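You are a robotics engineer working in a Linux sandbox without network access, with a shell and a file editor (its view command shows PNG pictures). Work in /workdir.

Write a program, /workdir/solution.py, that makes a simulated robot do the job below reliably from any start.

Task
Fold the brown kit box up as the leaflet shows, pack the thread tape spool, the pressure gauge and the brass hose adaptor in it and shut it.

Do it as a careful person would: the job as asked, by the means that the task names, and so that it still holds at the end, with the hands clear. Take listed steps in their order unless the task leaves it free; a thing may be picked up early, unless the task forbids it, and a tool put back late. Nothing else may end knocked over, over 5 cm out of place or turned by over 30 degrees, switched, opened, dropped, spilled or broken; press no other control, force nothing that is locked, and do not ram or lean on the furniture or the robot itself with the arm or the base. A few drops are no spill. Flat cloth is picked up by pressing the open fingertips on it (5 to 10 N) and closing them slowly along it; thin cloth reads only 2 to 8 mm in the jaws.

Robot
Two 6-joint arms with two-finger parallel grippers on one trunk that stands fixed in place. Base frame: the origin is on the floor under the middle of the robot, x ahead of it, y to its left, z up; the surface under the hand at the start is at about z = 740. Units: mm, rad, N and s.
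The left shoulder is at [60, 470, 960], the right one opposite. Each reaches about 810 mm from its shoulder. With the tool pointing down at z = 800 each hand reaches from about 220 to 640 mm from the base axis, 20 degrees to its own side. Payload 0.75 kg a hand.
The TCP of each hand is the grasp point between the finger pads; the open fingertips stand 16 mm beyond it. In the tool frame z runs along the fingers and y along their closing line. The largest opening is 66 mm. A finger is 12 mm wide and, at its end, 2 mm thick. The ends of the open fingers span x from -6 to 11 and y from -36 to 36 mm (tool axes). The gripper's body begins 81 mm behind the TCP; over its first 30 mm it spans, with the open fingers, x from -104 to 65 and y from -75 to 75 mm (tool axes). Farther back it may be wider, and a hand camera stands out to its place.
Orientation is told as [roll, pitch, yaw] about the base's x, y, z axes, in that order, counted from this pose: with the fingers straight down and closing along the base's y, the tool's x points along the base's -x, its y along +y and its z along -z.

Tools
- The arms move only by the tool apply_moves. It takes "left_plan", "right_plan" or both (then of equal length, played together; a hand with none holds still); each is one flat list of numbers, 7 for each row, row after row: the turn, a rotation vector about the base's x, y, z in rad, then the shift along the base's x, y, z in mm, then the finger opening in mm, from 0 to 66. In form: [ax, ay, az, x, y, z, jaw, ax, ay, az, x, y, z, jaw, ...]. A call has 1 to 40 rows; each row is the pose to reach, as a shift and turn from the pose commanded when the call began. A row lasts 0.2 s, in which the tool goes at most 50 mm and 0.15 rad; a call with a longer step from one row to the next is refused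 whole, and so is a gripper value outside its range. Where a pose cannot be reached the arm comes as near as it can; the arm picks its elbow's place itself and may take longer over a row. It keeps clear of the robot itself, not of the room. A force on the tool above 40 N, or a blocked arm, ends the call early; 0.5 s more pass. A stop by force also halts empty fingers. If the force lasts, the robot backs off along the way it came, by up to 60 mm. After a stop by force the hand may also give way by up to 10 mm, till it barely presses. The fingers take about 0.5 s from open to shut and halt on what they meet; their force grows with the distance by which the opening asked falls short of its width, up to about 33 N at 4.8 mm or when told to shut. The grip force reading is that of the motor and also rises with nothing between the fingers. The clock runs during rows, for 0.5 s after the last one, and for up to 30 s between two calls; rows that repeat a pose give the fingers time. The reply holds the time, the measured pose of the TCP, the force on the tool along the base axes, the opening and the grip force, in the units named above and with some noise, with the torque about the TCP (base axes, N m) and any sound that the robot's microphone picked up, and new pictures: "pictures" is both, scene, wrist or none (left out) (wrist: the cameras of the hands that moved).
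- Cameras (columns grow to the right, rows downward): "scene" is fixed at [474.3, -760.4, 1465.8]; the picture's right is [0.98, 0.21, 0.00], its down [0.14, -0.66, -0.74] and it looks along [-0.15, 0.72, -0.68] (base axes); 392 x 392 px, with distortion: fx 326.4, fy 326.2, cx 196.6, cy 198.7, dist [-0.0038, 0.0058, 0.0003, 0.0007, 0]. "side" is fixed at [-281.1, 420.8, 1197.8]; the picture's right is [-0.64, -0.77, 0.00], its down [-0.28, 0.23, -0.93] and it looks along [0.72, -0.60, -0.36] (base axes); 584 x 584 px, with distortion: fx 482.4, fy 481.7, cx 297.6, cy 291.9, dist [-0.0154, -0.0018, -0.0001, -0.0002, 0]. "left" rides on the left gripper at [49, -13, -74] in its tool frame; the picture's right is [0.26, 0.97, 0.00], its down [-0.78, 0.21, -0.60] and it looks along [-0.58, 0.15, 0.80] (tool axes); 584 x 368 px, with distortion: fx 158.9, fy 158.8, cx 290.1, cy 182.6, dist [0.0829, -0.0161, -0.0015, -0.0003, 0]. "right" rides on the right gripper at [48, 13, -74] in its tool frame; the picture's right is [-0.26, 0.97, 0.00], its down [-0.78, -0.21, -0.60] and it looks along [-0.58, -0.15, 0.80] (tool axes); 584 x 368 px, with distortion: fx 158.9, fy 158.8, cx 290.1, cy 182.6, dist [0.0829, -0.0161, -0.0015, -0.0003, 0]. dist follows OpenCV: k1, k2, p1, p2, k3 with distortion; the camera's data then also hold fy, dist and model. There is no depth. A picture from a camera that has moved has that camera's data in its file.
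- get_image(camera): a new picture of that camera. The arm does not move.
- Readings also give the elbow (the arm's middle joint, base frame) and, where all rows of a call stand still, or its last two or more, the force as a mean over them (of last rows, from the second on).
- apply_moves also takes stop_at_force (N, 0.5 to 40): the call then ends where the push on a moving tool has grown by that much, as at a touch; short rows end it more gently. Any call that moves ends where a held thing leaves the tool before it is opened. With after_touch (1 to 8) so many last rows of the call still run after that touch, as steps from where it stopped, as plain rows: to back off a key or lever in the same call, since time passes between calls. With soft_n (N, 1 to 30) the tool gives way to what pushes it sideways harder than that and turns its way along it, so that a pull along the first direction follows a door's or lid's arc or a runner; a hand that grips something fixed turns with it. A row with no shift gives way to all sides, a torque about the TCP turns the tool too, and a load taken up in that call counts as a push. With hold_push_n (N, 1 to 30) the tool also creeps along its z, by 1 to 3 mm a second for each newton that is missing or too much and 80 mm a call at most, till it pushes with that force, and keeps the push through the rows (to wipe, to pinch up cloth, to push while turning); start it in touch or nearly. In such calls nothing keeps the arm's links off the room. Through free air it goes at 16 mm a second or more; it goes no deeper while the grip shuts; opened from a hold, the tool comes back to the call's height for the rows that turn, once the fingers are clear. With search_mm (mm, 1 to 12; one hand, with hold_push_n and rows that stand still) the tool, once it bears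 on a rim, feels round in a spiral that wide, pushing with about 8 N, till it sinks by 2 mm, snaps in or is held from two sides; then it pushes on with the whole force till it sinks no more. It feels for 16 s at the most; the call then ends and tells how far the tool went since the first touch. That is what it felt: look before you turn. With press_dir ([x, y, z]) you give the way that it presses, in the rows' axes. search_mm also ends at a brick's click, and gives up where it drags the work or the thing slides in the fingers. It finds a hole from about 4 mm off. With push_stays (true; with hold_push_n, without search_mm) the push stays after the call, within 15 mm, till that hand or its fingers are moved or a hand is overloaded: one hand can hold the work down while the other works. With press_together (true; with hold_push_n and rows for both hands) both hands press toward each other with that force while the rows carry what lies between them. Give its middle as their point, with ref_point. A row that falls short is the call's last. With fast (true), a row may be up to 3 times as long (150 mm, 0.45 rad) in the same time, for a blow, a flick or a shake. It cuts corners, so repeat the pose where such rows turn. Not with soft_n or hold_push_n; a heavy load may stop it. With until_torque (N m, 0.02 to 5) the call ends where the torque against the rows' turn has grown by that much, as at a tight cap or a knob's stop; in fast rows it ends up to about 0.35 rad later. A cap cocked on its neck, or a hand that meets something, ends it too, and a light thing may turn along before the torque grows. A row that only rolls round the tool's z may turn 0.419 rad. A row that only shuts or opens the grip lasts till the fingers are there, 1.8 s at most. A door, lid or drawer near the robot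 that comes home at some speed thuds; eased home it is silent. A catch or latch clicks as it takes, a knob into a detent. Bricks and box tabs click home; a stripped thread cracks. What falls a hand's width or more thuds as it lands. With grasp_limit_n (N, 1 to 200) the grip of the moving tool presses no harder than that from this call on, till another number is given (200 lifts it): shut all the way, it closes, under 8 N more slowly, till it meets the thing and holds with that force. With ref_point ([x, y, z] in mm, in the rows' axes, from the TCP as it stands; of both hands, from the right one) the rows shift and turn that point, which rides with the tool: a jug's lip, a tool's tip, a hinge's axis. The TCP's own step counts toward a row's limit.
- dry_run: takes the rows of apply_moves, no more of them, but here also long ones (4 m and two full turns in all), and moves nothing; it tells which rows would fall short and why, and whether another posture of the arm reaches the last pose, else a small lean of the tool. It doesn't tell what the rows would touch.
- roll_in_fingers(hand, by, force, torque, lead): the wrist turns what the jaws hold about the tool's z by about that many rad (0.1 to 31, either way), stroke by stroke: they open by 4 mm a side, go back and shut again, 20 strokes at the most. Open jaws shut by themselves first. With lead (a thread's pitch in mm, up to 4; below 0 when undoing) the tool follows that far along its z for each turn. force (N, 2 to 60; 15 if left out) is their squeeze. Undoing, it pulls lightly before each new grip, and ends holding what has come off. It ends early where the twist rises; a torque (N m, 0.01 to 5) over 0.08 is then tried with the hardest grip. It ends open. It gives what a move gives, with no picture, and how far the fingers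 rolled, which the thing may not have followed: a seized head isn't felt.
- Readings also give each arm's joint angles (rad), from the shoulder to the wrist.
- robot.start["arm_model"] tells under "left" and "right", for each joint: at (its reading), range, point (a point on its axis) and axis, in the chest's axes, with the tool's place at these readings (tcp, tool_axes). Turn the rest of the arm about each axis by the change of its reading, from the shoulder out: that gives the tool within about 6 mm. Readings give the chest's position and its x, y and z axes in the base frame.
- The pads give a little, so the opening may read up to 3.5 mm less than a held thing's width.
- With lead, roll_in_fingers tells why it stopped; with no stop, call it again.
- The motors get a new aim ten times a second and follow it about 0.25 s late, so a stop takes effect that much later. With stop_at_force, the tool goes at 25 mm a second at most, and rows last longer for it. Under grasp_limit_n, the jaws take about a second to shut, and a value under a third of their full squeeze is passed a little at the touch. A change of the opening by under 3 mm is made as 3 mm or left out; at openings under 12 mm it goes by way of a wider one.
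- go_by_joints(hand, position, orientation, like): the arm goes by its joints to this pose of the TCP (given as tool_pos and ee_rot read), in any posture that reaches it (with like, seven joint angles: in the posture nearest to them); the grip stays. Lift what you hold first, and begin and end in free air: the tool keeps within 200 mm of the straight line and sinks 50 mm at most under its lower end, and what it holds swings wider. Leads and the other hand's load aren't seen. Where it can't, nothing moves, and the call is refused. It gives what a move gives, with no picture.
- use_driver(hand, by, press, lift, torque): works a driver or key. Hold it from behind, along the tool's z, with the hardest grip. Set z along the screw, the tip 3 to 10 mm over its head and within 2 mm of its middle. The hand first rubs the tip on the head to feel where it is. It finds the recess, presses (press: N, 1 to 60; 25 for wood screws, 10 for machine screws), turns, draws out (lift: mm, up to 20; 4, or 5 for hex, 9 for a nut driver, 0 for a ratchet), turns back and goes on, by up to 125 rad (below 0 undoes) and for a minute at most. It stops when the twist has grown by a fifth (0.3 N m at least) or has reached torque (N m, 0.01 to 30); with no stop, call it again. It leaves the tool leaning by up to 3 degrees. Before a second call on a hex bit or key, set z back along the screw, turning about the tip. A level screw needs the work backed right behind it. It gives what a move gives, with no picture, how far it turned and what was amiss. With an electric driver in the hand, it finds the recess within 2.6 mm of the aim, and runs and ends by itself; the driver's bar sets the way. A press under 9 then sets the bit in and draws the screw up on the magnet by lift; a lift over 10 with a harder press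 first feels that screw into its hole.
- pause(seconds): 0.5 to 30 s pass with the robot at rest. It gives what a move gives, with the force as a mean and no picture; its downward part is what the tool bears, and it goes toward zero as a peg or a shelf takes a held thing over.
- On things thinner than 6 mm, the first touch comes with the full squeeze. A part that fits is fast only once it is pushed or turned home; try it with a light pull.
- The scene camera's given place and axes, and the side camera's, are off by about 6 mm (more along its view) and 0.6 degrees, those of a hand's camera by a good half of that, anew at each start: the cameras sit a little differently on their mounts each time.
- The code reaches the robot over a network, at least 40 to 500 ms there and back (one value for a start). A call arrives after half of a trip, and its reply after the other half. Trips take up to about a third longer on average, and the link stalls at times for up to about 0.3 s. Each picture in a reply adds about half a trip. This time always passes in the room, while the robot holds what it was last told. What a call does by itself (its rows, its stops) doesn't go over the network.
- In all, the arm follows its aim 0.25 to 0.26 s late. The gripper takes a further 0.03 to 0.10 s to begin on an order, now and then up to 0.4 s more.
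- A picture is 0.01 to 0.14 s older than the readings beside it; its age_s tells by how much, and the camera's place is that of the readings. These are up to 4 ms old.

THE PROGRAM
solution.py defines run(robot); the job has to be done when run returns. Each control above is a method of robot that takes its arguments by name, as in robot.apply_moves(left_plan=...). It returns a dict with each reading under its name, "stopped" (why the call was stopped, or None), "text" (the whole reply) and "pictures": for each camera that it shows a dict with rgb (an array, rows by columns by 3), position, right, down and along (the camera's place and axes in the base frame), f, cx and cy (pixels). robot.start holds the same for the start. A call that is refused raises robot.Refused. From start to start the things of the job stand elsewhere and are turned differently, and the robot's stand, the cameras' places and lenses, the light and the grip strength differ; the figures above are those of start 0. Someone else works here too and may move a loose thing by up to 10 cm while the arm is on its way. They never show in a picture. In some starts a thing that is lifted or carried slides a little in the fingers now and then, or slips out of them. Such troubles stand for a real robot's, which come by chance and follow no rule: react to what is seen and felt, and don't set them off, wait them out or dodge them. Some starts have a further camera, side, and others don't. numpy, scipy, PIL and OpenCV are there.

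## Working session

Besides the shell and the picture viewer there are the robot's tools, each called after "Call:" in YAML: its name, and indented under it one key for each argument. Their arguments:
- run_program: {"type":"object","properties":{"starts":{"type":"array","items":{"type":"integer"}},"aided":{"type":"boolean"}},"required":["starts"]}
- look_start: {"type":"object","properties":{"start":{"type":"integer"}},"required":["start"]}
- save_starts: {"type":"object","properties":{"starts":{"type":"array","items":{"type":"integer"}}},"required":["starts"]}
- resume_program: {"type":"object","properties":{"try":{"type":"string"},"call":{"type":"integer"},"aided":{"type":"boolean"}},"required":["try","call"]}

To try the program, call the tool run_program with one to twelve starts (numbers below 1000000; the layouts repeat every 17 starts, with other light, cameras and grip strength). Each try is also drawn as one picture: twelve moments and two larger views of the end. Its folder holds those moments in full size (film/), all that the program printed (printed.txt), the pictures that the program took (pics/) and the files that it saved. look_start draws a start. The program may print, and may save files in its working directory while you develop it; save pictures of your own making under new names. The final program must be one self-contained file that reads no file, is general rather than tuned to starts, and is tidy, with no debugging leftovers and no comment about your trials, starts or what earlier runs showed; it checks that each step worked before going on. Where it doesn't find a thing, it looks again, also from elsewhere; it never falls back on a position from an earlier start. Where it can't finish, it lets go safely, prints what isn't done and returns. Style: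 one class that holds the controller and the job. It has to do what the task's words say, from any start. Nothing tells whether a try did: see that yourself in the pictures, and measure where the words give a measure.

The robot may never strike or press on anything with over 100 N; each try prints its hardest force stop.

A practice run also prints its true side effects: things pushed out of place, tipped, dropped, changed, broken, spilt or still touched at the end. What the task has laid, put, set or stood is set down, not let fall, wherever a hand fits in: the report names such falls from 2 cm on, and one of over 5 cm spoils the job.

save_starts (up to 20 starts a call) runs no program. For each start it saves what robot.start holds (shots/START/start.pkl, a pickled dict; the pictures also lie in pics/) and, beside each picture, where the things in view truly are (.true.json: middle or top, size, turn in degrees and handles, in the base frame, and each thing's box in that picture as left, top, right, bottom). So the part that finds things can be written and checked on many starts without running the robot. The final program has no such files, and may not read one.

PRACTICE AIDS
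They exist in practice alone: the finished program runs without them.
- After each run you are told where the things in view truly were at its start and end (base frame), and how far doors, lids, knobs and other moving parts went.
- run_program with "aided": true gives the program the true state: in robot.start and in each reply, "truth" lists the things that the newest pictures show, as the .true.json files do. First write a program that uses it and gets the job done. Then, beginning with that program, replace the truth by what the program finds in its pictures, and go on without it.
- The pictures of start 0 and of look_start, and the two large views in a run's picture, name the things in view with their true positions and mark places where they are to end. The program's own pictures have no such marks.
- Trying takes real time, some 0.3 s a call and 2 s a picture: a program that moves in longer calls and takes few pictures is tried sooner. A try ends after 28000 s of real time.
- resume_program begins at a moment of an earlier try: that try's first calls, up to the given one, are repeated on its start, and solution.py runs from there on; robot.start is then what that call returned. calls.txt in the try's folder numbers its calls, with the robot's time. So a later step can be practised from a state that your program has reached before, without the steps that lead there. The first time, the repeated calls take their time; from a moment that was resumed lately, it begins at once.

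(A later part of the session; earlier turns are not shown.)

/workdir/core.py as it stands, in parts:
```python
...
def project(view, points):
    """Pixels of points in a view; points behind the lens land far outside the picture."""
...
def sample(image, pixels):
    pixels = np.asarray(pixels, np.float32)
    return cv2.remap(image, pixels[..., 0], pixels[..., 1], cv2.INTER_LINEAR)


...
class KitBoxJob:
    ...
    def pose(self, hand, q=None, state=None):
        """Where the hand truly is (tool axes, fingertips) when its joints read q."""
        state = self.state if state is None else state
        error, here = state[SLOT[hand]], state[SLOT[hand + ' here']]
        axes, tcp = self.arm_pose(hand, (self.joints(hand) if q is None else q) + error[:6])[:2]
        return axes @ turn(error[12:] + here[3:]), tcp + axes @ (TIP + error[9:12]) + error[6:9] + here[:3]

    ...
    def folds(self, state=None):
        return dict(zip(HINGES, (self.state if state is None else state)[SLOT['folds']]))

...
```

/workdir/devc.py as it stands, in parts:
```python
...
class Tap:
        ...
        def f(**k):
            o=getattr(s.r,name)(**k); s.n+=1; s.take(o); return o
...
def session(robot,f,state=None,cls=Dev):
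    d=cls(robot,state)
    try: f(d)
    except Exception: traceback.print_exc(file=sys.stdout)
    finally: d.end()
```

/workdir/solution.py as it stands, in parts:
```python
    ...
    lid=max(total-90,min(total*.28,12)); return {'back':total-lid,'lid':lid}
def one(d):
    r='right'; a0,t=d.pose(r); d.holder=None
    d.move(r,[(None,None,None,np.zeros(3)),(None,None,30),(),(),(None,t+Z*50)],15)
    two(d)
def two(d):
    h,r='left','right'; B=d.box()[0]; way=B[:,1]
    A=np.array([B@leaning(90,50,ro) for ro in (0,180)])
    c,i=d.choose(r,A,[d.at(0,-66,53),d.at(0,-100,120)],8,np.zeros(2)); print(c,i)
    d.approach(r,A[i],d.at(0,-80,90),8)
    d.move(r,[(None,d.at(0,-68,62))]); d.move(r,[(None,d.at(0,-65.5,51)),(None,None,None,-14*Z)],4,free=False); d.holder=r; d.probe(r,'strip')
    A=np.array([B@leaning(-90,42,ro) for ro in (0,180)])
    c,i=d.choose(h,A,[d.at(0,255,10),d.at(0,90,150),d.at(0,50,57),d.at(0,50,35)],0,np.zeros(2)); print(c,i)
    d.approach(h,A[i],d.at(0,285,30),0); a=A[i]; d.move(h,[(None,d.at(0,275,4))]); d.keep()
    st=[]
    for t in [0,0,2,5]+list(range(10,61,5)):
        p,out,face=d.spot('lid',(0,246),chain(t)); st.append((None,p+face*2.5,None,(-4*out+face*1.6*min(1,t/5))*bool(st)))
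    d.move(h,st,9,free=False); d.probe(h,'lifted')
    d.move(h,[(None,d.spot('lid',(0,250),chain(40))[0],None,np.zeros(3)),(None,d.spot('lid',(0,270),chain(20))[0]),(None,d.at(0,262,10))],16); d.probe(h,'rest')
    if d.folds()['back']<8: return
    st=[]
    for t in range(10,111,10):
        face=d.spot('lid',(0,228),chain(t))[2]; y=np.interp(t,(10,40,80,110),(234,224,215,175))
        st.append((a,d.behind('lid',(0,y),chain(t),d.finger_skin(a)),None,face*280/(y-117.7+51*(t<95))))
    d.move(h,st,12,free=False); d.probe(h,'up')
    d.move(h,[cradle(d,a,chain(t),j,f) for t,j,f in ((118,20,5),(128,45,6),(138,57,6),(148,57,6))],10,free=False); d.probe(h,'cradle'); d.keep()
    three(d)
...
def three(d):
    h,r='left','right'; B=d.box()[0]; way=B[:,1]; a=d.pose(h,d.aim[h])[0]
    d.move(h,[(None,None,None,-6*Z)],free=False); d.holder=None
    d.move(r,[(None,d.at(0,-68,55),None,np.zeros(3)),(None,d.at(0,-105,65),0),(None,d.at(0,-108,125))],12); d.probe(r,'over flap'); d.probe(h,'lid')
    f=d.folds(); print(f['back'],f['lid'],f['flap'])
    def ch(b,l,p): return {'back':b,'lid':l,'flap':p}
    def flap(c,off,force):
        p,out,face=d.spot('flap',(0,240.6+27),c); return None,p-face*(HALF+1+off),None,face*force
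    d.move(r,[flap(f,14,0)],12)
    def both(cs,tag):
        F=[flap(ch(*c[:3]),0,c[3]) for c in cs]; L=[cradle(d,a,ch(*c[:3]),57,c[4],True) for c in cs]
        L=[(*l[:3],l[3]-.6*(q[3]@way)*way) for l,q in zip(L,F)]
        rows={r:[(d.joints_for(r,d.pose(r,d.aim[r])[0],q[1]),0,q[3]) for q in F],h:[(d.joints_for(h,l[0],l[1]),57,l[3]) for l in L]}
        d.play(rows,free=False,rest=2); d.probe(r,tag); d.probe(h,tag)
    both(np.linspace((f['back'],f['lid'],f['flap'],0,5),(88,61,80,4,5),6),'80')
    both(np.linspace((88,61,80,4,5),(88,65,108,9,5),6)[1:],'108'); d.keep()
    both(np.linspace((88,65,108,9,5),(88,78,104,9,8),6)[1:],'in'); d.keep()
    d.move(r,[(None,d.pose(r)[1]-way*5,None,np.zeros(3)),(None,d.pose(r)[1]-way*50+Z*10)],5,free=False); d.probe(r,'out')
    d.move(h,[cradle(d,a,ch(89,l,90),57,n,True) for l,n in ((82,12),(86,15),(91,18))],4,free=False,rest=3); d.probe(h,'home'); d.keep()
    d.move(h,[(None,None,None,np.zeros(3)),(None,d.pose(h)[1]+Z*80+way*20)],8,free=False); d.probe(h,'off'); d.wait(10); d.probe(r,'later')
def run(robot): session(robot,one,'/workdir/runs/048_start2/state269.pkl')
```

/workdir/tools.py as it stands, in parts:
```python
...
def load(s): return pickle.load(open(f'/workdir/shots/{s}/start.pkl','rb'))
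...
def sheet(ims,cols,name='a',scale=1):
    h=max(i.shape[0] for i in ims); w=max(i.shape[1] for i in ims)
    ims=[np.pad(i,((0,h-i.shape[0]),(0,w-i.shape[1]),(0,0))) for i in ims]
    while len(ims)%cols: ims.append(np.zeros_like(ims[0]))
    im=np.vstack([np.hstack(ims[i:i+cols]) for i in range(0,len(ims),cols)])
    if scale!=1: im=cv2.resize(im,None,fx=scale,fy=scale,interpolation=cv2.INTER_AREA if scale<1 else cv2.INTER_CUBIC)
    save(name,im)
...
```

```bash
cd /workdir; cat part_vision.py part_plan.py devc.py
```

```text
    # ---- the box as a model ---------------------------------------------------------------

    def box(self, state=None):
        """Axes and origin of the box frame."""
        x, y, yaw = (self.state if state is None else state)[SLOT['box']]
        return about(2, yaw), np.array([x, y, TABLE + HALF])

    def folds(self, state=None):
        return dict(zip(HINGES, (self.state if state is None else state)[SLOT['folds']]))

    def expect(self, name, angle, spread):
        """Set what a crease is believed to stand at."""
        i = SLOT['folds'].start + HINGES.index(name)
        self.state[i] = angle
        self.doubt[i, :] = self.doubt[:, i] = 0
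        self.doubt[i, i] = spread ** 2

    def loosen(self, shift, swing):
        """The box has been touched and may have slid."""
        self.doubt[SLOT['box'], SLOT['box']] += np.diag([shift, shift, swing]) ** 2

    def frames(self, folds=None, state=None):
        """For each panel: how its flat coordinates map to the room, and its crease (point, axis)."""
        folds = {**self.folds(state), **(folds or {})}
        out = {'base': (*self.box(state), np.zeros(3), np.zeros(3))}
        for name in HINGES:
            parent, point, way, _ = PANELS[name]
            axes, origin = out[parent][:2]
            point, axis = np.array([*point, 0.0]), np.array([way[1], -way[0], 0.0])
            fold = turn(axis * np.radians(folds[name]))
            out[name] = (axes @ fold, origin + axes @ (point - fold @ point), origin + axes @ point, axes @ axis)
        return out

    @staticmethod
    def rim(frames, pitch=3.5):
        """Points along the panels' outlines, with outward and face normals and the panel's number."""
        points, outward, faces, owner = [], [], [], []
        for i, name in enumerate(NAMES):
            axes, origin = frames[name][:2]
            corners = np.array([(*c, 0) for c in PANELS[name][3]], float)
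            for a, b in zip(corners, np.roll(corners, -1, 0)):
                length = np.linalg.norm(b - a)
                count = max(1, int((length - 3) / pitch))
                along = 2 + (length - 4) * (np.arange(count) + .5) / count
                points.append((a + along[:, None] * (b - a) / length) @ axes.T + origin)
                outward.append(np.tile(axes @ np.cross(b - a, Z) / length, (count, 1)))
                faces.append(np.tile(axes[:, 2], (count, 1)))
                owner.append(np.full(count, i))
        return tuple(np.concatenate(v) for v in (points, outward, faces, owner))

    @staticmethod
    def hits(frames, eye, points):
        """Per panel, at what share of the way from the eye to each point the ray meets it."""
        out = np.full((len(NAMES), len(points)), np.inf)
        for i, name in enumerate(NAMES):
            axes, origin = frames[name][:2]
            start, ray = (eye - origin) @ axes, (points - eye) @ axes
            share = -start[2] / np.where(abs(ray[:, 2]) < 1e-9, 1e-9, ray[:, 2])
            spot = start[:2] + ray[:, :2] * share[:, None]
            corners = np.array(PANELS[name][3], float)
            normals = (np.roll(corners, -1, 0) - corners)[:, ::-1] * [1, -1]
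            inside = (spot @ normals.T < (corners * normals).sum(1)).all(1) & (share > 0)
            out[i, inside] = share[inside]
        return out

    # ---- seeing ---------------------------------------------------------------------------

    def shot(self, camera, reply=None):
        """A picture, with the joints that it was taken at."""
        reply = reply or self.robot.get_image(camera=camera)
        picture = dict(reply['pictures'][camera], camera=camera)
        picture['image'] = picture['rgb'].astype(np.float32)
        u, _, v = np.linalg.svd(np.array([picture['right'], picture['down'], picture['along']]).T)
        picture['axes'], picture['eye'] = u @ v, np.array(picture['position'], float)
        picture['q'] = {h: self.joints(h) for h in HANDS}
        picture['jaws'] = {h: self.reading[h + '_opening'] for h in HANDS}
        return picture

    def view(self, shot, state=None):
        """The shot with its camera's place as now estimated."""
        state, camera = self.state if state is None else state, shot['camera']
        if camera in HANDS:
            axes, tip = self.pose(camera, shot['q'][camera], state)
            return dict(shot, axes=axes @ self.mount[camera][0], eye=tip + axes @ self.mount[camera][1])
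        error = state[SLOT[camera]]
        return dict(shot, axes=turn(error[3:]) @ shot['axes'], eye=shot['eye'] + error[:3])

    def calibrate_mounts(self):
        """Find where each hand camera sits from the outline of its own fingers."""
        shots = {h: [self.shot(h, self.robot.start)] for h in HANDS}
        for jaw in (40, 15):
            self.play({h: [(self.aim[h], jaw, self.load[h])] for h in HANDS}, rest=3, free=False, pictures='wrist')
            for hand in HANDS:
                shots[hand].append(self.shot(hand, self.reading))
        for hand in HANDS:
            axes, tcp = self.read_pose(hand)
            told = axes.T @ shots[hand][-1]['axes'], (shots[hand][-1]['eye'] - tcp) @ axes - TIP
            self.mount[hand] = self.fit_mount(shots[hand], *told)

    def fit_mount(self, shots, axes, eye):
        def placed(shot, x):
            return dict(shot, axes=turn(x[:3]) @ axes, eye=eye + x[3:])

        def misses(x):
            return np.concatenate([((project(placed(s, x), p) - m) * n).sum(1) for s, p, m, n in found])

        x, steps = np.zeros(6), np.diag([1e-4] * 3 + [1e-2] * 3)
        prior = np.diag([.004] * 3 + [3.5] * 3) ** 2
        for reach in (22, 14, 8, 4, 2):
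            found = [(s, *self.finger_edges(placed(s, x), reach)) for s in shots]
            for _ in range(4):
                miss = misses(x)
                J = np.array([(misses(x + step) - miss) / step.sum() for step in steps]).T
                sigma = max(.4, reach / 5)
                weight = 1 / (sigma ** 2 + miss ** 2) / 3
                x = x - np.linalg.solve(J.T @ (J * weight[:, None]) + np.linalg.inv(prior),
                                        J.T @ (weight * miss) + np.linalg.solve(prior, x))
        return turn(x[:3]) @ axes, eye + x[3:]

    @staticmethod
    def finger_edges(view, reach):
        a, b, a_up, b_up = np.array([[9.2, .5, 16.2], [-.6, .1, 15.2], [15, 14.5, -14], [-11.3, 3, -14]]) - TIP
        lines = [(p, q, t) for p, q, ts in ((a, b, np.linspace(.2, .8, 6)), (a, a_up, np.linspace(.08, 1, 14)),
                                            (b, b_up, np.linspace(.08, 1, 14))) for t in ts]
        pad, flip = Y * view['jaws'][view['camera']] / 2, np.array([1, -1, 1])
        points, along, middle = (np.r_[v, v * flip] for v in (
            np.array([p + (q - p) * t + pad for p, q, t in lines]), np.array([unit(q - p) for p, q, _ in lines]),
            np.tile((a + b + a_up + b_up) / 4 + pad, (len(lines), 1))))
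        pixels = project(view, points)
        normal = unit((project(view, points + along) - pixels)[:, ::-1] * [-1, 1])
        normal *= np.sign(((pixels - project(view, middle)) * normal).sum(1))[:, None]
        offsets = np.arange(-reach - 1.5, reach + 1.51, .5)
        grey = sample(view['image'].mean(2), pixels[:, None] + normal[:, None] * offsets[:, None])
        slope = (grey[:, 4:] - grey[:, :-4])[:, 1:-1]
        score = slope * (grey[:, :-6] < 65)
        best = np.clip(score.argmax(1), 1, score.shape[1] - 2)
        good = score[np.arange(len(best)), best] > 20
        found = pixels + normal * (offsets[3:-3][best] + peak(slope, best) / 2)[:, None]
        return points[good], found[good], normal[good]

    def card_edges(self, view, frames, reach):
        """Model points on the box's silhouette and where the picture shows card meeting table near them."""
        points, outward, faces, owner = self.rim(frames)
        sight = view['eye'] - points
        points = points + faces * (np.sign((sight * faces).sum(1)) * HALF * ((sight * outward).sum(1) < 0))[:, None]
        along = np.cross(outward, faces)
        across = unit(np.cross(along, sight))
        across *= np.sign((across * outward).sum(1))[:, None]
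        keep = np.all([np.isinf(self.hits(frames, view['eye'], points + across * d)).all(0) for d in (2.5, 5)], 0)
        points, along, across, owner = points[keep], along[keep], across[keep], owner[keep]
        pixels = project(view, points)
        normal = unit((project(view, points + along) - pixels)[:, ::-1] * [-1, 1])
        normal *= np.sign(((project(view, points + across) - pixels) * normal).sum(1))[:, None]
        offsets = np.arange(-reach - 3, reach + 3.01, .5)
        strip = sample(view['image'], pixels[:, None] + normal[:, None] * offsets[:, None])
        inner, outer, slope = strip[:, :-12], strip[:, 12:], strip[:, 4:-8, 0] - strip[:, 8:-4, 0]
        score = slope * ((outer[..., 1] > outer[..., 0] * 1.15) & (outer[..., 1] > 35) & (inner[..., 0] > 70)
                         & (inner[..., 0] > inner[..., 1]) & (inner[..., 0] > inner[..., 2] * 1.2))
        best = np.clip(score.argmax(1), 1, score.shape[1] - 2)
        good = score[np.arange(len(best)), best] > 15
        found = pixels + normal * (offsets[6:-6][best] + peak(slope, best) / 2)[:, None]
        return points[good], found[good], normal[good], owner[good]

    def edge_equations(self, shot, state, frames, reach):
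        """The misses of the model's edges in a shot (pixels) and how they change with the state."""
        view = self.view(shot, state)
        points, found, normal, owner = self.card_edges(view, frames, reach)
        pixels = project(view, points)
        pull = np.stack([((project(view, points + e * .01) - pixels) * normal).sum(1) * 100 for e in (X, Y, Z)], 1)
        J = np.zeros((len(points), len(state)))
        for key in (shot['camera'], shot['camera'] + ' here'):
            for i in range(len(state))[SLOT.get(key, slice(0))]:
                nudged = self.view(shot, state + np.eye(len(state))[i] * 1e-4)
                swing, shift = turn_of(nudged['axes'] @ view['axes'].T), nudged['eye'] - view['eye']
                J[:, i] = -(pull * (shift + np.cross(swing, points - view['eye']))).sum(1) * 1e4
        J[:, SLOT['box']] = np.c_[pull[:, :2], np.cross(points - frames['base'][1], pull)[:, 2]]
        for i, name in enumerate(NAMES):
            own = owner == i
            while name != 'base':
                point, axis = frames[name][2:]
                J[own, SLOT['folds'].start + HINGES.index(name)] = np.radians(
                    np.cross(points[own] - point, pull[own]) @ axis)
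                name = PANELS[name][0]
        return ((pixels - found) * normal).sum(1), J

    def fit(self, shots, reaches=(14, 8, 4, 2.5, 2)):
        """Update the whole estimate from shots of one moment; gives the number of edge points that agree."""
        for shot in shots:
            hand = shot['camera']
            if hand in HANDS:
                q, here = shot['q'][hand], SLOT[hand + ' here']
                keep = np.exp(-np.linalg.norm((q - self.looked_from.get(hand, q)) * [2, 2, 2, 1, 1, 1]) / 1.2)
                self.state[here] *= keep
                self.doubt[here, :] *= keep
                self.doubt[:, here] *= keep
                self.doubt[here, here] += np.diag(SPREAD[here] ** 2 * (1.02 - keep ** 2))
                self.looked_from[hand] = q
        prior, state = np.linalg.inv(self.doubt), self.state.copy()
        for reach in reaches:
            frames = self.frames(state=state)
            miss, J = (np.concatenate(v) for v in zip(*[
                self.edge_equations(s, state, frames, reach if s['camera'] in HANDS else max(2, reach / 2.5))
                for s in shots]))
            change = np.zeros(len(state))
            for _ in range(5):
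                weight = 1 / (max(.4, reach / 5) ** 2 + (miss + J @ change) ** 2) / 6
                total = J.T @ (J * weight[:, None]) + prior
                change = -np.linalg.solve(total, J.T @ (weight * miss) + prior @ (state - self.state))
            state += change
        agree = int((abs(miss + J @ change) < 1).sum())
        if agree >= 30:
            self.state, self.doubt = state, np.linalg.inv(total)
        return agree

    # ---- keeping clear --------------------------------------------------------------------

    def balls(self, hand, axes, tip, jaw):
        """The hand and forearm as balls (the fingers first), and the joints, for any array of poses."""
        finger = FINGER_BALLS + np.array([0, jaw / 2, 0, 0])
        own = np.r_[finger, finger * [1, -1, 1, 1], BODY_BALLS]
        q = self.joints_for(hand, axes, tip)
        elbow, wrist = (p[..., None, :] for p in self.arm_pose(hand, q)[2:])
        centres = np.concatenate([tip[..., None, :] + own[:, :3] @ np.swapaxes(axes, -1, -2),
                                  wrist + (elbow - wrist) * np.array([[.2], [.4], [.65]])], -2)
        return centres, np.r_[own[:, 3], 42, 42, 36], q

    def body(self, hand):
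        """The balls of a hand where it now is, as rows of x, y, z, radius."""
        centres, radii, _ = self.balls(hand, *self.pose(hand), self.jaw[hand])
        return np.c_[centres, radii]

    def scenery(self, folds=None):
        """Balls on what stands up from the table: the box's panels, the parts and all else."""
        points = self.rim(self.frames(folds), 14)[0]
        points = points[points[:, 2] > TABLE + 8]
        return np.r_[np.c_[points, np.full(len(points), 2)], np.c_[self.obstacles, np.full(len(self.obstacles), 10)]]

    @staticmethod
    def gap(centres, radii, others):
        if not len(others):
            return np.full(centres.shape[:-2], 1e3)
        centres = (centres - others[0, :3]).astype(np.float32)
        spots = (others[:, :3] - others[0, :3]).astype(np.float32)
        square = (centres ** 2).sum(-1)[..., None] + (spots ** 2).sum(1) - 2 * centres @ spots.T
        return ((np.sqrt(np.maximum(square, 0)) - others[:, 3].astype(np.float32)).min(-1) - radii).min(-1)

    def room(self, centres, radii, arms, scenery, touching=False):
        """The least gap to the table, the robot's plate, another arm and the scenery, which the fingers may be touching."""
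        palm = 2 * len(FINGER_BALLS)
        first = palm if touching else 0
        plate = np.hypot(np.maximum(centres[..., 0] - PLATE[0], 0), np.maximum(centres[..., 2] - PLATE[1], 0)) - radii
        return np.min([(centres[..., palm:, 2] - radii[palm:]).min(-1) - TABLE, plate.min(-1),
                       self.gap(centres, radii, arms) - 6,
                       self.gap(centres[..., first:, :], radii[first:], scenery) + 6 * touching], 0)

    def strain(self, hand, axes, tips, jaw, arms, scenery, touching):
        """What it costs to follow tips (n, k, 3) with the tool held as in axes (n, k or 1, 3, 3); inf if it can't."""
        axes = np.broadcast_to(axes, tips.shape + (3,))
        q = self.joints_for(hand, axes, tips)
        margin = np.minimum(q - Q_LOW - [0, 0, .48, 0, 0, 0], Q_HIGH - q).min(1) / [1, .35, .8, 1, .9, 1.3]
        able = (margin.min(1) > .13) & (abs(np.diff(q, axis=1, prepend=q[:, :1])).max((1, 2)) < 1.5)
        cost = np.full(len(tips), np.inf)
        for chunk in np.array_split(np.flatnonzero(able), able.sum() // 40 + 1):
            room = self.room(*self.balls(hand, axes[chunk], tips[chunk], jaw)[:2], arms, scenery, touching).min(1)
            cost[chunk] = np.where(room < 3, np.inf, (np.maximum(25 - room, 0) / 15) ** 2
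                                   + (np.maximum(.5 - margin[chunk], 0) ** 2).sum(1) * 20)
        return cost + .15 * abs(q[:, 0] - self.aim[hand]).max(1)

    def joint_line(self, hand, a, b):
        """Rows on the straight line between two postures."""
        tools, tcps = self.arm_pose(hand, np.linspace(a, b, 9))[:2]
        swings = np.linalg.norm(turn_of(tools[1:] @ np.swapaxes(tools[:-1], 1, 2)), axis=1)
        count = 8 * max(np.linalg.norm(np.diff(tcps, axis=0), axis=1).max() / 36, swings.max() / .125)
        return np.linspace(a, b, int(count) + 2)[1:]

    def route(self, hand, axes, tip, jaw):
        """Rows that lead through free air to a pose, over and around what is in the way; None if there are none."""
        arms, scenery = self.body(OTHER[hand]), self.scenery()

        def room(q):
            tools, tips = self.pose(hand, q)
            return np.minimum(self.room(*self.balls(hand, tools, tips, jaw)[:2], arms, scenery), tips[:, 2] - TABLE - 10), tips

        ends = [self.pose(hand, self.aim[hand]), (axes, tip)]
        shifts = [Z * 40, Z * 90, Z * 160, *(about(2, np.arange(6) * np.pi / 3) @ [90, 0, 70])]
        poses = ends + [self.parking(hand)] + [(a, p + s) for a, p in ends for s in shifts + [a[:, 2] * -60]]
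        stops = np.array([self.joints_for(hand, *pose) for pose in poses])
        able = ((stops > Q_LOW) & (stops < Q_HIGH)).all(1)
        if not able[1]:
            return None
        able[0] = True
        stops = stops[able]
        at_ends, places = room(stops[:2])
        cost, lines = np.linalg.norm(stops - stops[:, None], axis=2) * 5 + 1, {}
        while True:
            before, legs, node = shortest_path(cost, indices=0, return_predecessors=True)[1], [], 1
            while node > 0:
                legs.insert(0, (before[node], node))
                node = before[node]
            if node < 0:
                return None
            if all(leg in lines for leg in legs):
                return np.concatenate([lines[leg] for leg in legs])
            for leg in set(legs) - set(lines):
                lines[leg] = self.joint_line(hand, *stops[list(leg)])
                gaps, tips = room(lines[leg])
                wanted = np.minimum(22, (at_ends - 2 + .25 * np.linalg.norm(tips[:, None] - places, axis=2)).min(1))
                short = (wanted - gaps).clip(0).max()
                blocked = (gaps < np.minimum(wanted, 6) - 4).any()
                cost[leg] = np.inf if blocked else len(lines[leg]) + 1 + short ** 2 / 4

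    def travel(self, hand, axes, tip, jaw=None, **how):
        jaw = self.jaw[hand] if jaw is None else jaw
        rows = self.route(hand, axes, tip, max(jaw, self.jaw[hand]))
        if rows is None:
            raise Trouble(f'no free way for the {hand} hand')
        if not self.play({hand: [(q, jaw, np.zeros(3)) for q in rows]}, **how):
            raise Trouble(f'the {hand} hand was stopped on its way')

    def parking(self, hand):
        side = 1 if hand == 'left' else -1
        return leaning(-45 * side, 10, -45 * side), np.array([330.0, 300 * side, TABLE + 200])

import sys, pickle, time, traceback
from core import *
np.set_printoptions(precision=1,suppress=True,linewidth=220)
TRUE={'front':'front wall','top':'wall top','inner':'inner wall','back':'back wall','lid':'lid','flap':'lid flap'}
for e,w in (('+','right'),('-','left')): TRUE.update({'side'+e:w+' side','front ear'+e:w+' front ear','back ear'+e:w+' back ear','wing'+e:w+' lid wing'})
class Tap:
    def __init__(s,robot): s.r=robot; s.n=0; s.log=[]; s.true={}; s.fresh=set(); s.start=robot.start; s.Refused=robot.Refused; s.take(robot.start)
    def take(s,o):
        if o.get('truth'): s.fresh=set()
        for t in o.get('truth') or []: n=t['name'].replace('brown kit box ',''); s.true[n]=t; s.fresh.add(n)
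        for l in o.get('text','').split('\n'):
            if s.n and any(w in l for w in ('sound','click','hear','out of reach','thud')): print(f'   [{s.n}] !',l[:200])
        if o.get('stopped'): print(f'   [{s.n}] stopped',o['stopped'])
    def __getattr__(s,name):
        def f(**k):
            o=getattr(s.r,name)(**k); s.n+=1; s.take(o); return o
        return f
class Dev(KitBoxJob):
    cheat=True; probing=True
    def __init__(s,robot,state=None):
        sys.stdout=open('out.txt','w',buffering=1); tap=Tap(robot); s.fits=[]
        if state:
            s.__dict__.update(pickle.load(open(state,'rb'))); tap.n=s.n0; tap.true={**s.true0,**tap.true}; s.robot=tap; s.reading.update(robot.start); s.fits=[]
        else: super().__init__(tap)
    def keep(s,tag=''):
        d={k:v for k,v in s.__dict__.items() if k not in('robot','fits')}; d['reading']={k:v for k,v in s.reading.items() if k not in('pictures','truth')}
        d['n0']=s.robot.n; d['true0']=s.robot.true; pickle.dump(d,open(f'state{s.robot.n}.pkl','wb')); print('== state',s.robot.n,tag,'t',s.reading['time_s'])
    def note(s,*a): print(f'[{s.robot.n}]',*[round(x,2) if isinstance(x,float) else x for x in a])
    def true_folds(s): return {k:s.robot.true[n]['now'] for k,n in TRUE.items() if n in s.robot.true}
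    def true_box(s):
        b=s.robot.true.get('brown kit box'); return np.array([*b['centre'][:2],np.radians(b['yaw'])])
    def fit(s,shots,*a,**k):
        if s.cheat:
            for n,v in s.true_folds().items(): s.expect(n,v,.3)
        rec=dict(n=s.robot.n,shots=[{k:v for k,v in x.items() if k!='image'} for x in shots],state=s.state.copy(),doubt=s.doubt.copy(),looked=dict(s.looked_from),folds=s.true_folds(),fresh=set(s.robot.fresh),true={k:v for k,v in s.robot.true.items() if 'now' not in v},mount=s.mount)
        n=super().fit(shots,*a,**k); rec['after']=s.state.copy(); s.fits.append(rec); return n
    def probe(s,h,tag,look=True):
        n=0
        if look and not s.probing: return
        if look: s.loosen(4,.03); n=s.fit([s.shot(h)])
        B,t=s.box(); tb=s.robot.true.get('brown kit box',{})
        f={k:v for k,v in s.true_folds().items() if abs(v)>1.5 and abs(v-getattr(s,'shown',{}).get(k,0))>1.5}; s.shown={**getattr(s,'shown',{}),**f}
        print(f'[{s.robot.n}]',tag,'tip',(s.pose(h)[1]-t)@B,'miss',(s.pose(h)[1]-s.pose(h,s.aim[h])[1])@B,'F',np.array(s.reading[h+'_force'])@B,'jaw',s.reading[h+'_opening'],'box',tb.get('centre'),tb.get('yaw'),'n',n,f)
    def begin(s):
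        s.calibrate_mounts(); s.state[SLOT['box']]=s.true_box()
        for h in HANDS: s.park(h)
        for h,g in (('left',1),('right',-1)):
            for az,tl,ro,p in ((-50,20,-50,(380,130,130)),(-90,35,30,(420,110,110)),(0,15,-110,(350,100,110))):
                s.travel(h,leaning(az*g,tl,ro*g),np.array([p[0],p[1]*g,TABLE+p[2]]),0,pictures='wrist'); s.fit([s.shot(h,s.reading)],(30,18,10,5,2.5,2))
            s.park(h)
    def end(s):
        pickle.dump(s.fits,open('fits.pkl','wb')); sys.stdout.flush()
def session(robot,f,state=None,cls=Dev):
    d=cls(robot,state)
    try: f(d)
    except Exception: traceback.print_exc(file=sys.stdout)
    finally: d.end()
```

```bash
cd /workdir; python3 - <<'E'
s=open('solution.py').read()
a=s.index('def one(d):'); b=s.index("    st=[]\n    for t in [0,0,2,5]")
s=s[:a]+"def two(d):\n    h,r='left','right'; B=d.box()[0]; way=B[:,1]; a=d.pose(h,d.aim[h])[0]\n"+s[b:]
s=s.replace("    if d.folds()['back']<8: return\n","")
s=s.replace("    f=d.folds(); print(f['back'],f['lid'],f['flap'])","    f=d.folds(); print(f['back'],f['lid'],f['flap'],d.robot.fresh)\n    if f['back']<70: f['back']=88\n    if f['lid']<40: f['lid']=58")
s=s.replace("session(robot,one,'/workdir/runs/048_start2/state269.pkl')","session(robot,two,'/workdir/runs/049_start2/state276.pkl')")
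open('solution.py','w').write(s)
E
cat solution.py | sed -n 12,30p; cat t3.py
```

```text
def chain(total):
    lid=max(total-90,min(total*.28,12)); return {'back':total-lid,'lid':lid}
def two(d):
    h,r='left','right'; B=d.box()[0]; way=B[:,1]; a=d.pose(h,d.aim[h])[0]
    st=[]
    for t in [0,0,2,5]+list(range(10,61,5)):
        p,out,face=d.spot('lid',(0,246),chain(t)); st.append((None,p+face*2.5,None,(-4*out+face*1.6*min(1,t/5))*bool(st)))
    d.move(h,st,9,free=False); d.probe(h,'lifted')
    d.move(h,[(None,d.spot('lid',(0,250),chain(40))[0],None,np.zeros(3)),(None,d.spot('lid',(0,270),chain(20))[0]),(None,d.at(0,262,10))],16); d.probe(h,'rest')
    st=[]
    for t in range(10,111,10):
        face=d.spot('lid',(0,228),chain(t))[2]; y=np.interp(t,(10,40,80,110),(234,224,215,175))
        st.append((a,d.behind('lid',(0,y),chain(t),d.finger_skin(a)),None,face*280/(y-117.7+51*(t<95))))
    d.move(h,st,12,free=False); d.probe(h,'up')
    d.move(h,[cradle(d,a,chain(t),j,f) for t,j,f in ((118,20,5),(128,45,6),(138,57,6),(148,57,6))],10,free=False); d.probe(h,'cradle'); d.keep()
    three(d)
def cradle(d,a,folds,jaw,force,down=False):
    p,out,face=d.spot('lid',(0,117.7+45),folds); front=a[:,1]*np.sign(a[:,1]@out)
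    return a,p-face*(HALF+.5)-front*(jaw/2+1),jaw,(-Z if down else face)*force
from tools import *
import sys
run=sys.argv[1]; names=sys.argv[2].split(',')
ims=[cv2.imread(f'runs/{run}/pics/{n}.png')[...,::-1] for n in names]
if len(sys.argv)>3:
    x0,y0,x1,y1,s=eval(sys.argv[3]); ims=[cv2.resize(i[y0:y1,x0:x1],None,fx=s,fy=s,interpolation=cv2.INTER_CUBIC) for i in ims]
sheet(ims,int(sys.argv[4]) if len(sys.argv)>4 else 2)
```

Call:
resume_program:
  try: "049_start2"
  call: 276
  aided: true

```text
start 2: the program ran to its end; ended at 702 s after 30 calls; force stops 0; side effects: none; picture: runs/050_start2/film.png
truly, at the start (base frame, mm): brown kit box middle [425.0, 62.0, 741.0], turned 22.0 degrees; thread tape spool middle [266.0, -309.0, 749.0], turned 54.0 degrees; brown kit box inside top [425.0, 64.0, 743.0], turned 22.0 degrees; pressure gauge middle [513.0, -219.0, 750.0], turned -68.0 degrees; brass hose adaptor middle [422.0, -228.0, 751.0], turned -55.0 degrees; brown kit box left back ear middle [291.0, 106.0, 741.0], turned to 0.0 degrees (shut 90.0, open 0.0); brown kit box left side middle [326.0, 21.0, 741.0], turned to -0.0 degrees (shut 90.0, open 0.0); brown kit box left lid wing middle [267.0, 194.0, 741.0], turned to 0.0 degrees (shut 90.0, open 0.0); brown kit box back wall middle [390.0, 148.0, 741.0], turned to -0.0 degrees (shut 90.0, open 0.0); brown kit box left front ear middle [362.0, -64.0, 741.0], turned to -0.0 degrees (shut 90.0, open 0.0); brown kit box lid middle [357.0, 228.0, 741.0], turned to -0.0 degrees (shut 90.0, open 0.0); brown kit box front wall middle [460.0, -23.0, 741.0], turned to -0.0 degrees (shut 90.0, open 0.0); brown kit box inner wall middle [482.0, -76.0, 741.0], turned to -0.0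 degrees (shut 90.0, open 0.0); brown kit box wall top middle [471.0, -50.0, 741.0], turned to -0.0 degrees (shut 90.0, open 0.0); brown kit box lid flap middle [326.0, 304.0, 741.0], turned to 0.0 degrees (shut 90.0, open 0.0); brown kit box right back ear middle [489.0, 188.0, 741.0], turned to 0.0 degrees (shut 90.0, open 0.0)
truly, at the end (base frame, mm): brown kit box middle [413.0, -18.0, 741.0], turned 0.0 degrees; thread tape spool middle [266.0, -309.0, 749.0], turned 54.0 degrees; pressure gauge middle [513.0, -219.0, 750.0], turned -68.0 degrees; brass hose adaptor middle [381.0, -292.0, 751.0], turned -47.0 degrees; brown kit box wall top middle [413.0, -81.0, 793.0], turned to 79.7 degrees (shut 90.0, open 0.0); brown kit box front wall middle [413.0, -85.0, 767.0], turned to 89.5 degrees (shut 90.0, open 0.0); brown kit box inner wall middle [413.0, -77.0, 769.0], turned to 99.4 degrees (shut 90.0, open 0.0); brown kit box lid flap middle [413.0, -73.0, 765.0], turned to 84.4 degrees (shut 90.0, open 0.0); brown kit box left front ear middle [361.0, -81.0, 767.0], turned to 89.6 degrees (shut 90.0, open 0.0); brown kit box back wall middle [413.0, 50.0, 767.0], turned to 87.7 degrees (shut 90.0, open 0.0); brown kit box lid middle [413.0, -11.0, 789.0], turned to 95.3 degrees (shut 90.0, open 0.0); brown kit box left back ear middle [360.0, 46.0, 767.0], turned to 89.5 degrees (shut 90.0, open 0.0); brown kit box right back ear middle [466.0, 46.0, 767.0], turned to 89.5 degrees (shut 90.0, open 0.0); brown kit box left lid wing middle [339.0, -13.0, 770.0], turned to 99.4 degrees (shut 90.0, open 0.0); brown kit box left side middle [332.0, -18.0, 767.0], turned to 89.8 degrees (shut 90.0, open 0.0); brown kit box right lid wing middle [489.0, -13.0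, 770.0], turned to 94.0 degrees (shut 90.0, open 0.0)
truly, parts that move: brown kit box left back ear turns from 90 (shut) to 0 (open) degrees: 0 at the start, 0 to 90.1 on the way, 89.5 at the end; brown kit box left side turns from 90 (shut) to 0 (open) degrees: -0 at the start, -0 to 89.9 on the way, 89.8 at the end; brown kit box left lid wing turns from 90 (shut) to 0 (open) degrees: 0 at the start, 0 to 100.5 on the way, 99.4 at the end; brown kit box back wall turns from 90 (shut) to 0 (open) degrees: -0 at the start, -0 to 90.5 on the way, 87.7 at the end; brown kit box left front ear turns from 90 (shut) to 0 (open) degrees: -0 at the start, -0 to 90 on the way, 89.6 at the end; brown kit box lid turns from 90 (shut) to 0 (open) degrees: -0 at the start, -0 to 95.5 on the way, 95.3 at the end; brown kit box front wall turns from 90 (shut) to 0 (open) degrees: -0 at the start, -0 to 90.5 on the way, 89.5 at the end; brown kit box inner wall turns from 90 (shut) to 0 (open) degrees: -0 at the start, -0 to 99.6 on the way, 99.4 at the end
```

```bash
cd /workdir; cat runs/050_start2/out.txt; ls runs/050_start2/pics
```

```text
[278] lifted tip [ -4.  157.3 148.8] miss [-3.4 -1.7 -0.8] F [-1.   3.1 -2.6] jaw 0.0 box [409.0, -7.0, 742.0] -1.0 n 102 {'lid': 13.8, 'flap': 62.3}
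[280] rest tip [  0.6 261.3   9.8] miss [ 0.8 -0.8 -0.3] F [-4.2  0.4  3.6] jaw 0.0 box [409.0, -7.0, 741.0] -1.0 n 0 {'flap': 56.8}
[282] up tip [ -4.4  49.9 105.6] miss [-4.  -2.8 -0.4] F [-5.5  7.2  2.3] jaw 0.0 box [409.0, -7.0, 741.0] -1.0 n 43 {'back': 90.5, 'lid': 16.0, 'back ear+': 90.1, 'back ear-': 90.1}
[284] cradle tip [-5.1 47.4 56.1] miss [-6.1 -4.1 -0.6] F [-3.7  4.1  5.4] jaw 57.6 box [409.0, -7.0, 741.0] -1.0 n 51 {'lid': 56.8}
== state 284  t 663.8
[287] over flap tip [   0.7 -108.6  125.1] miss [-0.2 -0.1 -0.1] F [-1.  -0.6 -4.1] jaw 0.0 box [409.0, -7.0, 741.0] -1.0 n 188 {'lid': 59.3}
[288] lid tip [-3.1 48.1 53.8] miss [-5.5 -3.7 -3. ] F [-1.4 -1.   4.7] jaw 57.6 box [409.0, -7.0, 741.0] -1.0 n 51 {}
90.50812038887833 59.317799825432516 56.1 {'right lid wing', 'right side', 'back wall', 'front wall', 'lid', 'right back ear', 'left lid wing', 'brown kit box', 'left side', 'thread tape spool', 'inside', 'left back ear', 'wall top', 'brass hose adaptor', 'lid flap', 'pressure gauge'}
[291] 80 tip [ -5.3 -53.4  93.7] miss [-2.3  1.2 -2.2] F [-5.4 -5.5  3.1] jaw 0.0 box [409.0, -6.0, 741.0] -1.0 n 60 {'lid': 63.3, 'flap': 70.3}
[292] 80 tip [-7.3 52.3 50.1] miss [-6.   0.5 -6.1] F [ 5.5 -4.4 -3.8] jaw 57.2 box [409.0, -6.0, 741.0] -1.0 n 47 {}
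[294] 108 tip [ -5.5 -41.7  80.6] miss [-5.6  6.1 -0. ] F [ -5.5 -10.4   2.7] jaw 0.0 box [409.0, -1.0, 741.0] -1.0 n 26 {'back': 88.3, 'lid': 68.1, 'flap': 108.7}
[295] 108 tip [-4.4 45.8 49.8] miss [-5.6 -0.8 -3.6] F [-5.5  8.5  5.8] jaw 57.6 box [409.0, -1.0, 741.0] -1.0 n 67 {}
== state 295  t 676.4
[297] in tip [ -5.5 -27.2  58.7] miss [-5.3  8.8  3. ] F [ 2.7 -3.7  2.6] jaw 0.0 box [410.0, -2.0, 741.0] -1.0 n 43 {'back': 86.2, 'lid': 79.3, 'flap': 116.4}
[298] in tip [-5.  47.1 42.5] miss [-4.  -1.4 -1.6] F [-2.6  7.1  8.6] jaw 58.2 box [410.0, -2.0, 741.0] -1.0 n 61 {}
== state 298  t 679.0
[300] out tip [ -6.9 -78.1  69.6] miss [-0.8  0.5 -0.8] F [ 5.7  5.6 -4.7] jaw 0.0 box [406.0, -6.0, 741.0] -1.0 n 36 {'lid': 81.1, 'flap': 93.6}
[302] home tip [-6.1 45.6 28.7] miss [-4.7  1.1 -4.3] F [-5.4  5.5 19. ] jaw 56.0 box [410.0, -13.0, 741.0] -1.0 n 59 {'lid': 95.5, 'flap': 84.3}
== state 302  t 686.6
[304] off tip [-11.2  69.3 107.5] miss [-2.   0.1 -0.4] F [ 5.3 -4.7 -4.1] jaw 56.6 box [413.0, -18.0, 741.0] 0.0 n 147 {}
[306] later tip [-11.2 -86.7  69.8] miss [-0.7 -1.   0.4] F [ 3.2  1.8 -2.7] jaw 0.0 box [413.0, -18.0, 741.0] 0.0 n 77 {}
338_left.json
338_left.png
340_left.json
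340_left.png
343_left.json
343_left.png
345_left.json
345_left.png
348_right.json
348_right.png
349_left.json
349_left.png
352_right.json
352_right.png
353_left.json
353_left.png
355_right.json
355_right.png
356_left.json
356_left.png
358_right.json
358_right.png
359_left.json
359_left.png
361_right.json
361_right.png
363_left.json
363_left.png
365_left.json
365_left.png
368_right.json
368_right.png
```

View /workdir/runs/050_start2/film.png

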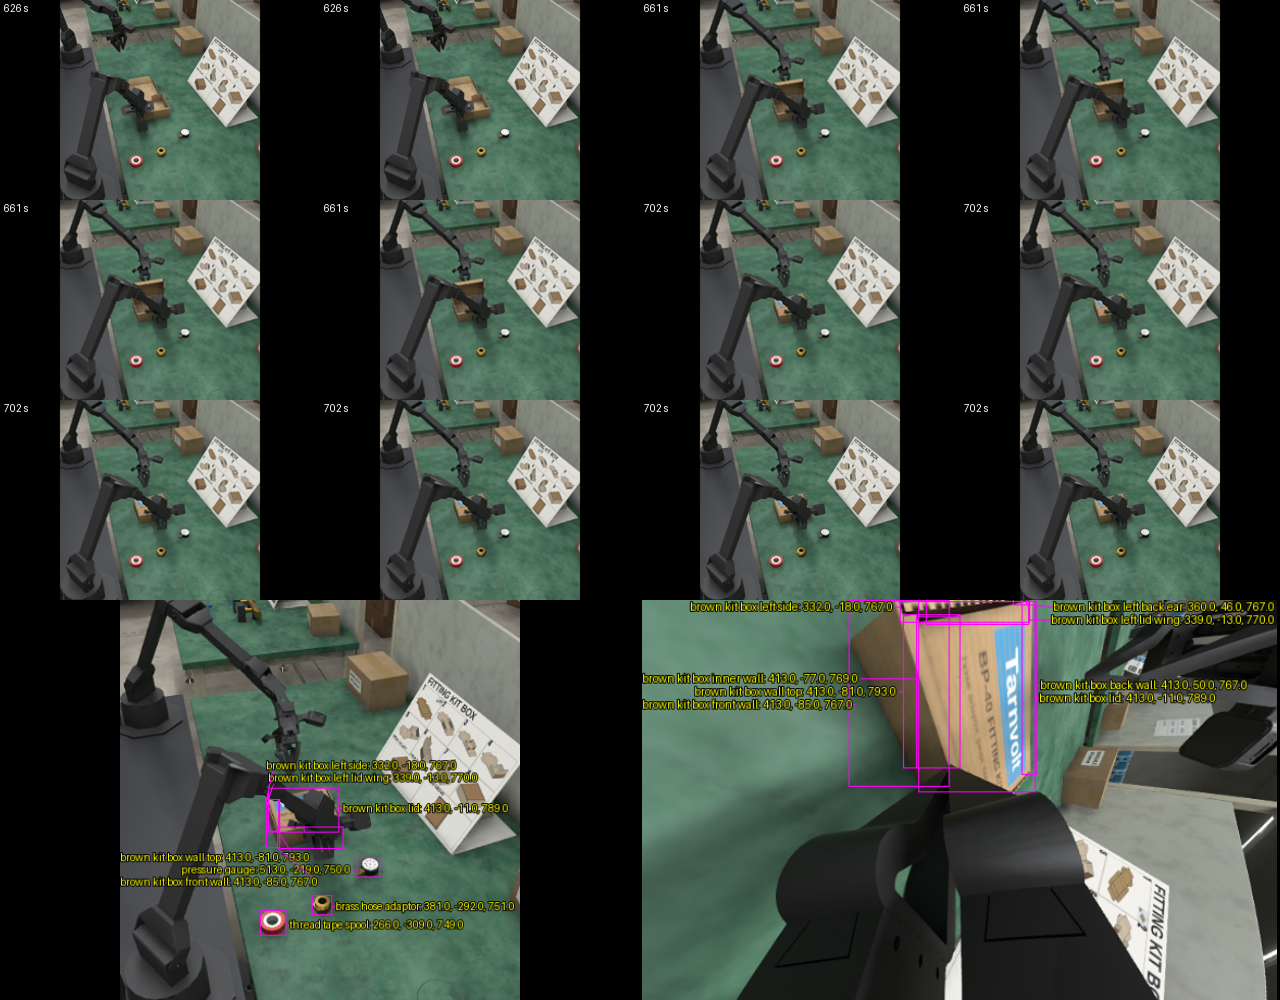

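```bash
cd /workdir
cp solution.py exp_lid.py; cat tools.py; cat p1.py; python3 - <<'E'
import json,glob
t=json.load(open(glob.glob('/workdir/shots/3/pics/*scene*.true.json')[0]))
print([ (x['name'],x.get('centre')) for x in (t if isinstance(t,list) else t['things']) if 'kit box ' not in x['name']])
E
```

```text
import pickle, json, numpy as np, cv2, glob
def load(s): return pickle.load(open(f'/workdir/shots/{s}/start.pkl','rb'))
def truth(s):
    d={}
    for f in glob.glob(f'/workdir/shots/{s}/pics/*.true.json'):
        for t in json.load(open(f))['things']: d[t['name']]=t
    return d
def save(n,rgb): cv2.imwrite(f'/workdir/v/{n}.png', np.ascontiguousarray(rgb[...,::-1]))
def project(p, P):
    P=np.asarray(P,float); R=np.array([p['right'],p['down'],p['along']])
    q=(P-np.asarray(p['position']))@R.T
    z=np.maximum(q[...,2],1e-3); x=q[...,0]/z; y=q[...,1]/z
    k1,k2,p1,p2,k3=p['dist']; r2=x*x+y*y
    bad=(q[...,2]<1)|(r2>5)
    g=1+k1*r2+k2*r2*r2
    u=(x*g+2*p1*x*y+p2*(r2+2*x*x))*p['f']+p['cx']; v=(y*g+p1*(r2+2*y*y)+2*p2*x*y)*p['fy']+p['cy']
    u=np.where(bad,-1e3,u); v=np.where(bad,-1e3,v)
    return np.stack([u,v],-1)
def top(p,z=742,x0=0,x1=900,y0=-600,y1=700,res=2.5):
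    xs=np.arange(x1,x0,-res); ys=np.arange(y1,y0,-res)
    X,Y=np.meshgrid(xs,ys,indexing='ij')
    uv=project(p,np.stack([X,Y,np.full_like(X,z)],-1)).astype(np.float32)
    return cv2.remap(p['rgb'],uv[...,0],uv[...,1],cv2.INTER_LINEAR)
def log(run): return pickle.load(open(glob.glob(f'/workdir/runs/{run}*/log.pkl')[0],'rb'))
def sheet(ims,cols,name='a',scale=1):
    h=max(i.shape[0] for i in ims); w=max(i.shape[1] for i in ims)
    ims=[np.pad(i,((0,h-i.shape[0]),(0,w-i.shape[1]),(0,0))) for i in ims]
    while len(ims)%cols: ims.append(np.zeros_like(ims[0]))
    im=np.vstack([np.hstack(ims[i:i+cols]) for i in range(0,len(ims),cols)])
    if scale!=1: im=cv2.resize(im,None,fx=scale,fy=scale,interpolation=cv2.INTER_AREA if scale<1 else cv2.INTER_CUBIC)
    save(name,im)
def boxtop(p,c,yaw,z=743,res=0.5,xr=(-150,150),yr=(-195,300)):
    xs=np.arange(xr[0],xr[1],res); ys=np.arange(yr[0],yr[1],res)
    X,Y=np.meshgrid(xs[::-1],ys[::-1],indexing='ij'); a=np.radians(yaw)
    P=np.stack([c[0]+X*np.cos(a)-Y*np.sin(a),c[1]+X*np.sin(a)+Y*np.cos(a),np.full_like(X,z)],-1)
    uv=project(p,P).astype(np.float32)
    return cv2.remap(p['rgb'],uv[...,0],uv[...,1],cv2.INTER_CUBIC)
from core import *
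import pickle,time
np.set_printoptions(precision=2,suppress=True,linewidth=200)
d=KitBoxJob.__new__(KitBoxJob); d.__dict__.update(pickle.load(open('runs/039_start2/state244.pkl','rb')))
d.holder=None
def test(pose):
    d.state[SLOT['box']]=pose[0],pose[1],np.radians(pose[2])
    name,edge,further,press_to='flap',(0,282.6),(0,282.6),168
    H=[(x,y,((y-195)/60)**2+(x/50)**2) for x in (-25,0,25) for y in (150,170,190)]
    (start, way, _), = d.arc(name, edge, [0])
    inset = np.array(further) - np.array(PANELS[name][2]) * 13
    track = [start + way * 10, start + way * 10 + 50 * Z] + [p for p, _, _ in d.arc(name, inset, (20, 90, 120, press_to))]
    heels = np.array([d.heel(name, a) for a in (0, 0, 20, 90, 120, press_to)])
    axes, ends, dislike = d.pad_stances(way, (7, 13))
    t=time.time(); r=d.plan_team(heels @ axes[:, None], track - apply(heels, ends[:, None]), 30, dislike, H)
    print(pose,r[:3],r[3] and r[3][1],r[3] and r[3][0][:,2],time.time()-t)
for p in [(446,-72,20),(446,-72,0),(420,-100,0),(400,-100,0),(400,-100,-20),(400,-130,-30),(380,-150,-40),(430,-120,10)]: test(p)
[('brown kit box', [322.0, 303.0, 741.0]), ('thread tape spool', [540.0, 185.0, 749.0]), ('pressure gauge', [512.0, -57.0, 750.0]), ('brass hose adaptor', [324.0, -6.0, 751.0]), ('leaflet', [557.0, 517.0, 873.0])]
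```

```bash
cd /workdir; cat > top.py <<'E'
from tools import *
import core,pickle
ims=[]
xs=np.arange(950,50,-3.5); ys=np.arange(700,-600,-3.5)
P=np.stack([*np.meshgrid(xs,ys,indexing='ij'),np.full((len(xs),len(ys)),740.)],-1)
for s in range(17):
    st=pickle.load(open(f'shots/{s}/start.pkl','rb')); p=st['pictures']['scene']
    v=dict(p,eye=np.array(p['position']),axes=np.array([p['right'],p['down'],p['along']]).T)
    im=core.sample(p['rgb'],core.project(v,P)).copy()
    for g in (1,-1): cv2.circle(im,(int((700-470*g)/3.5),int((950-60)/3.5)),int(590/3.5),(255,255,0),1)
    cv2.drawMarker(im,(200,int(550/3.5)),(255,0,0),cv2.MARKER_CROSS,8)
    cv2.putText(im,str(s),(3,16),0,.6,(255,255,255),2); ims.append(im)
sheet(ims,4)
E
python3 top.py
```

```text
(no output)
```

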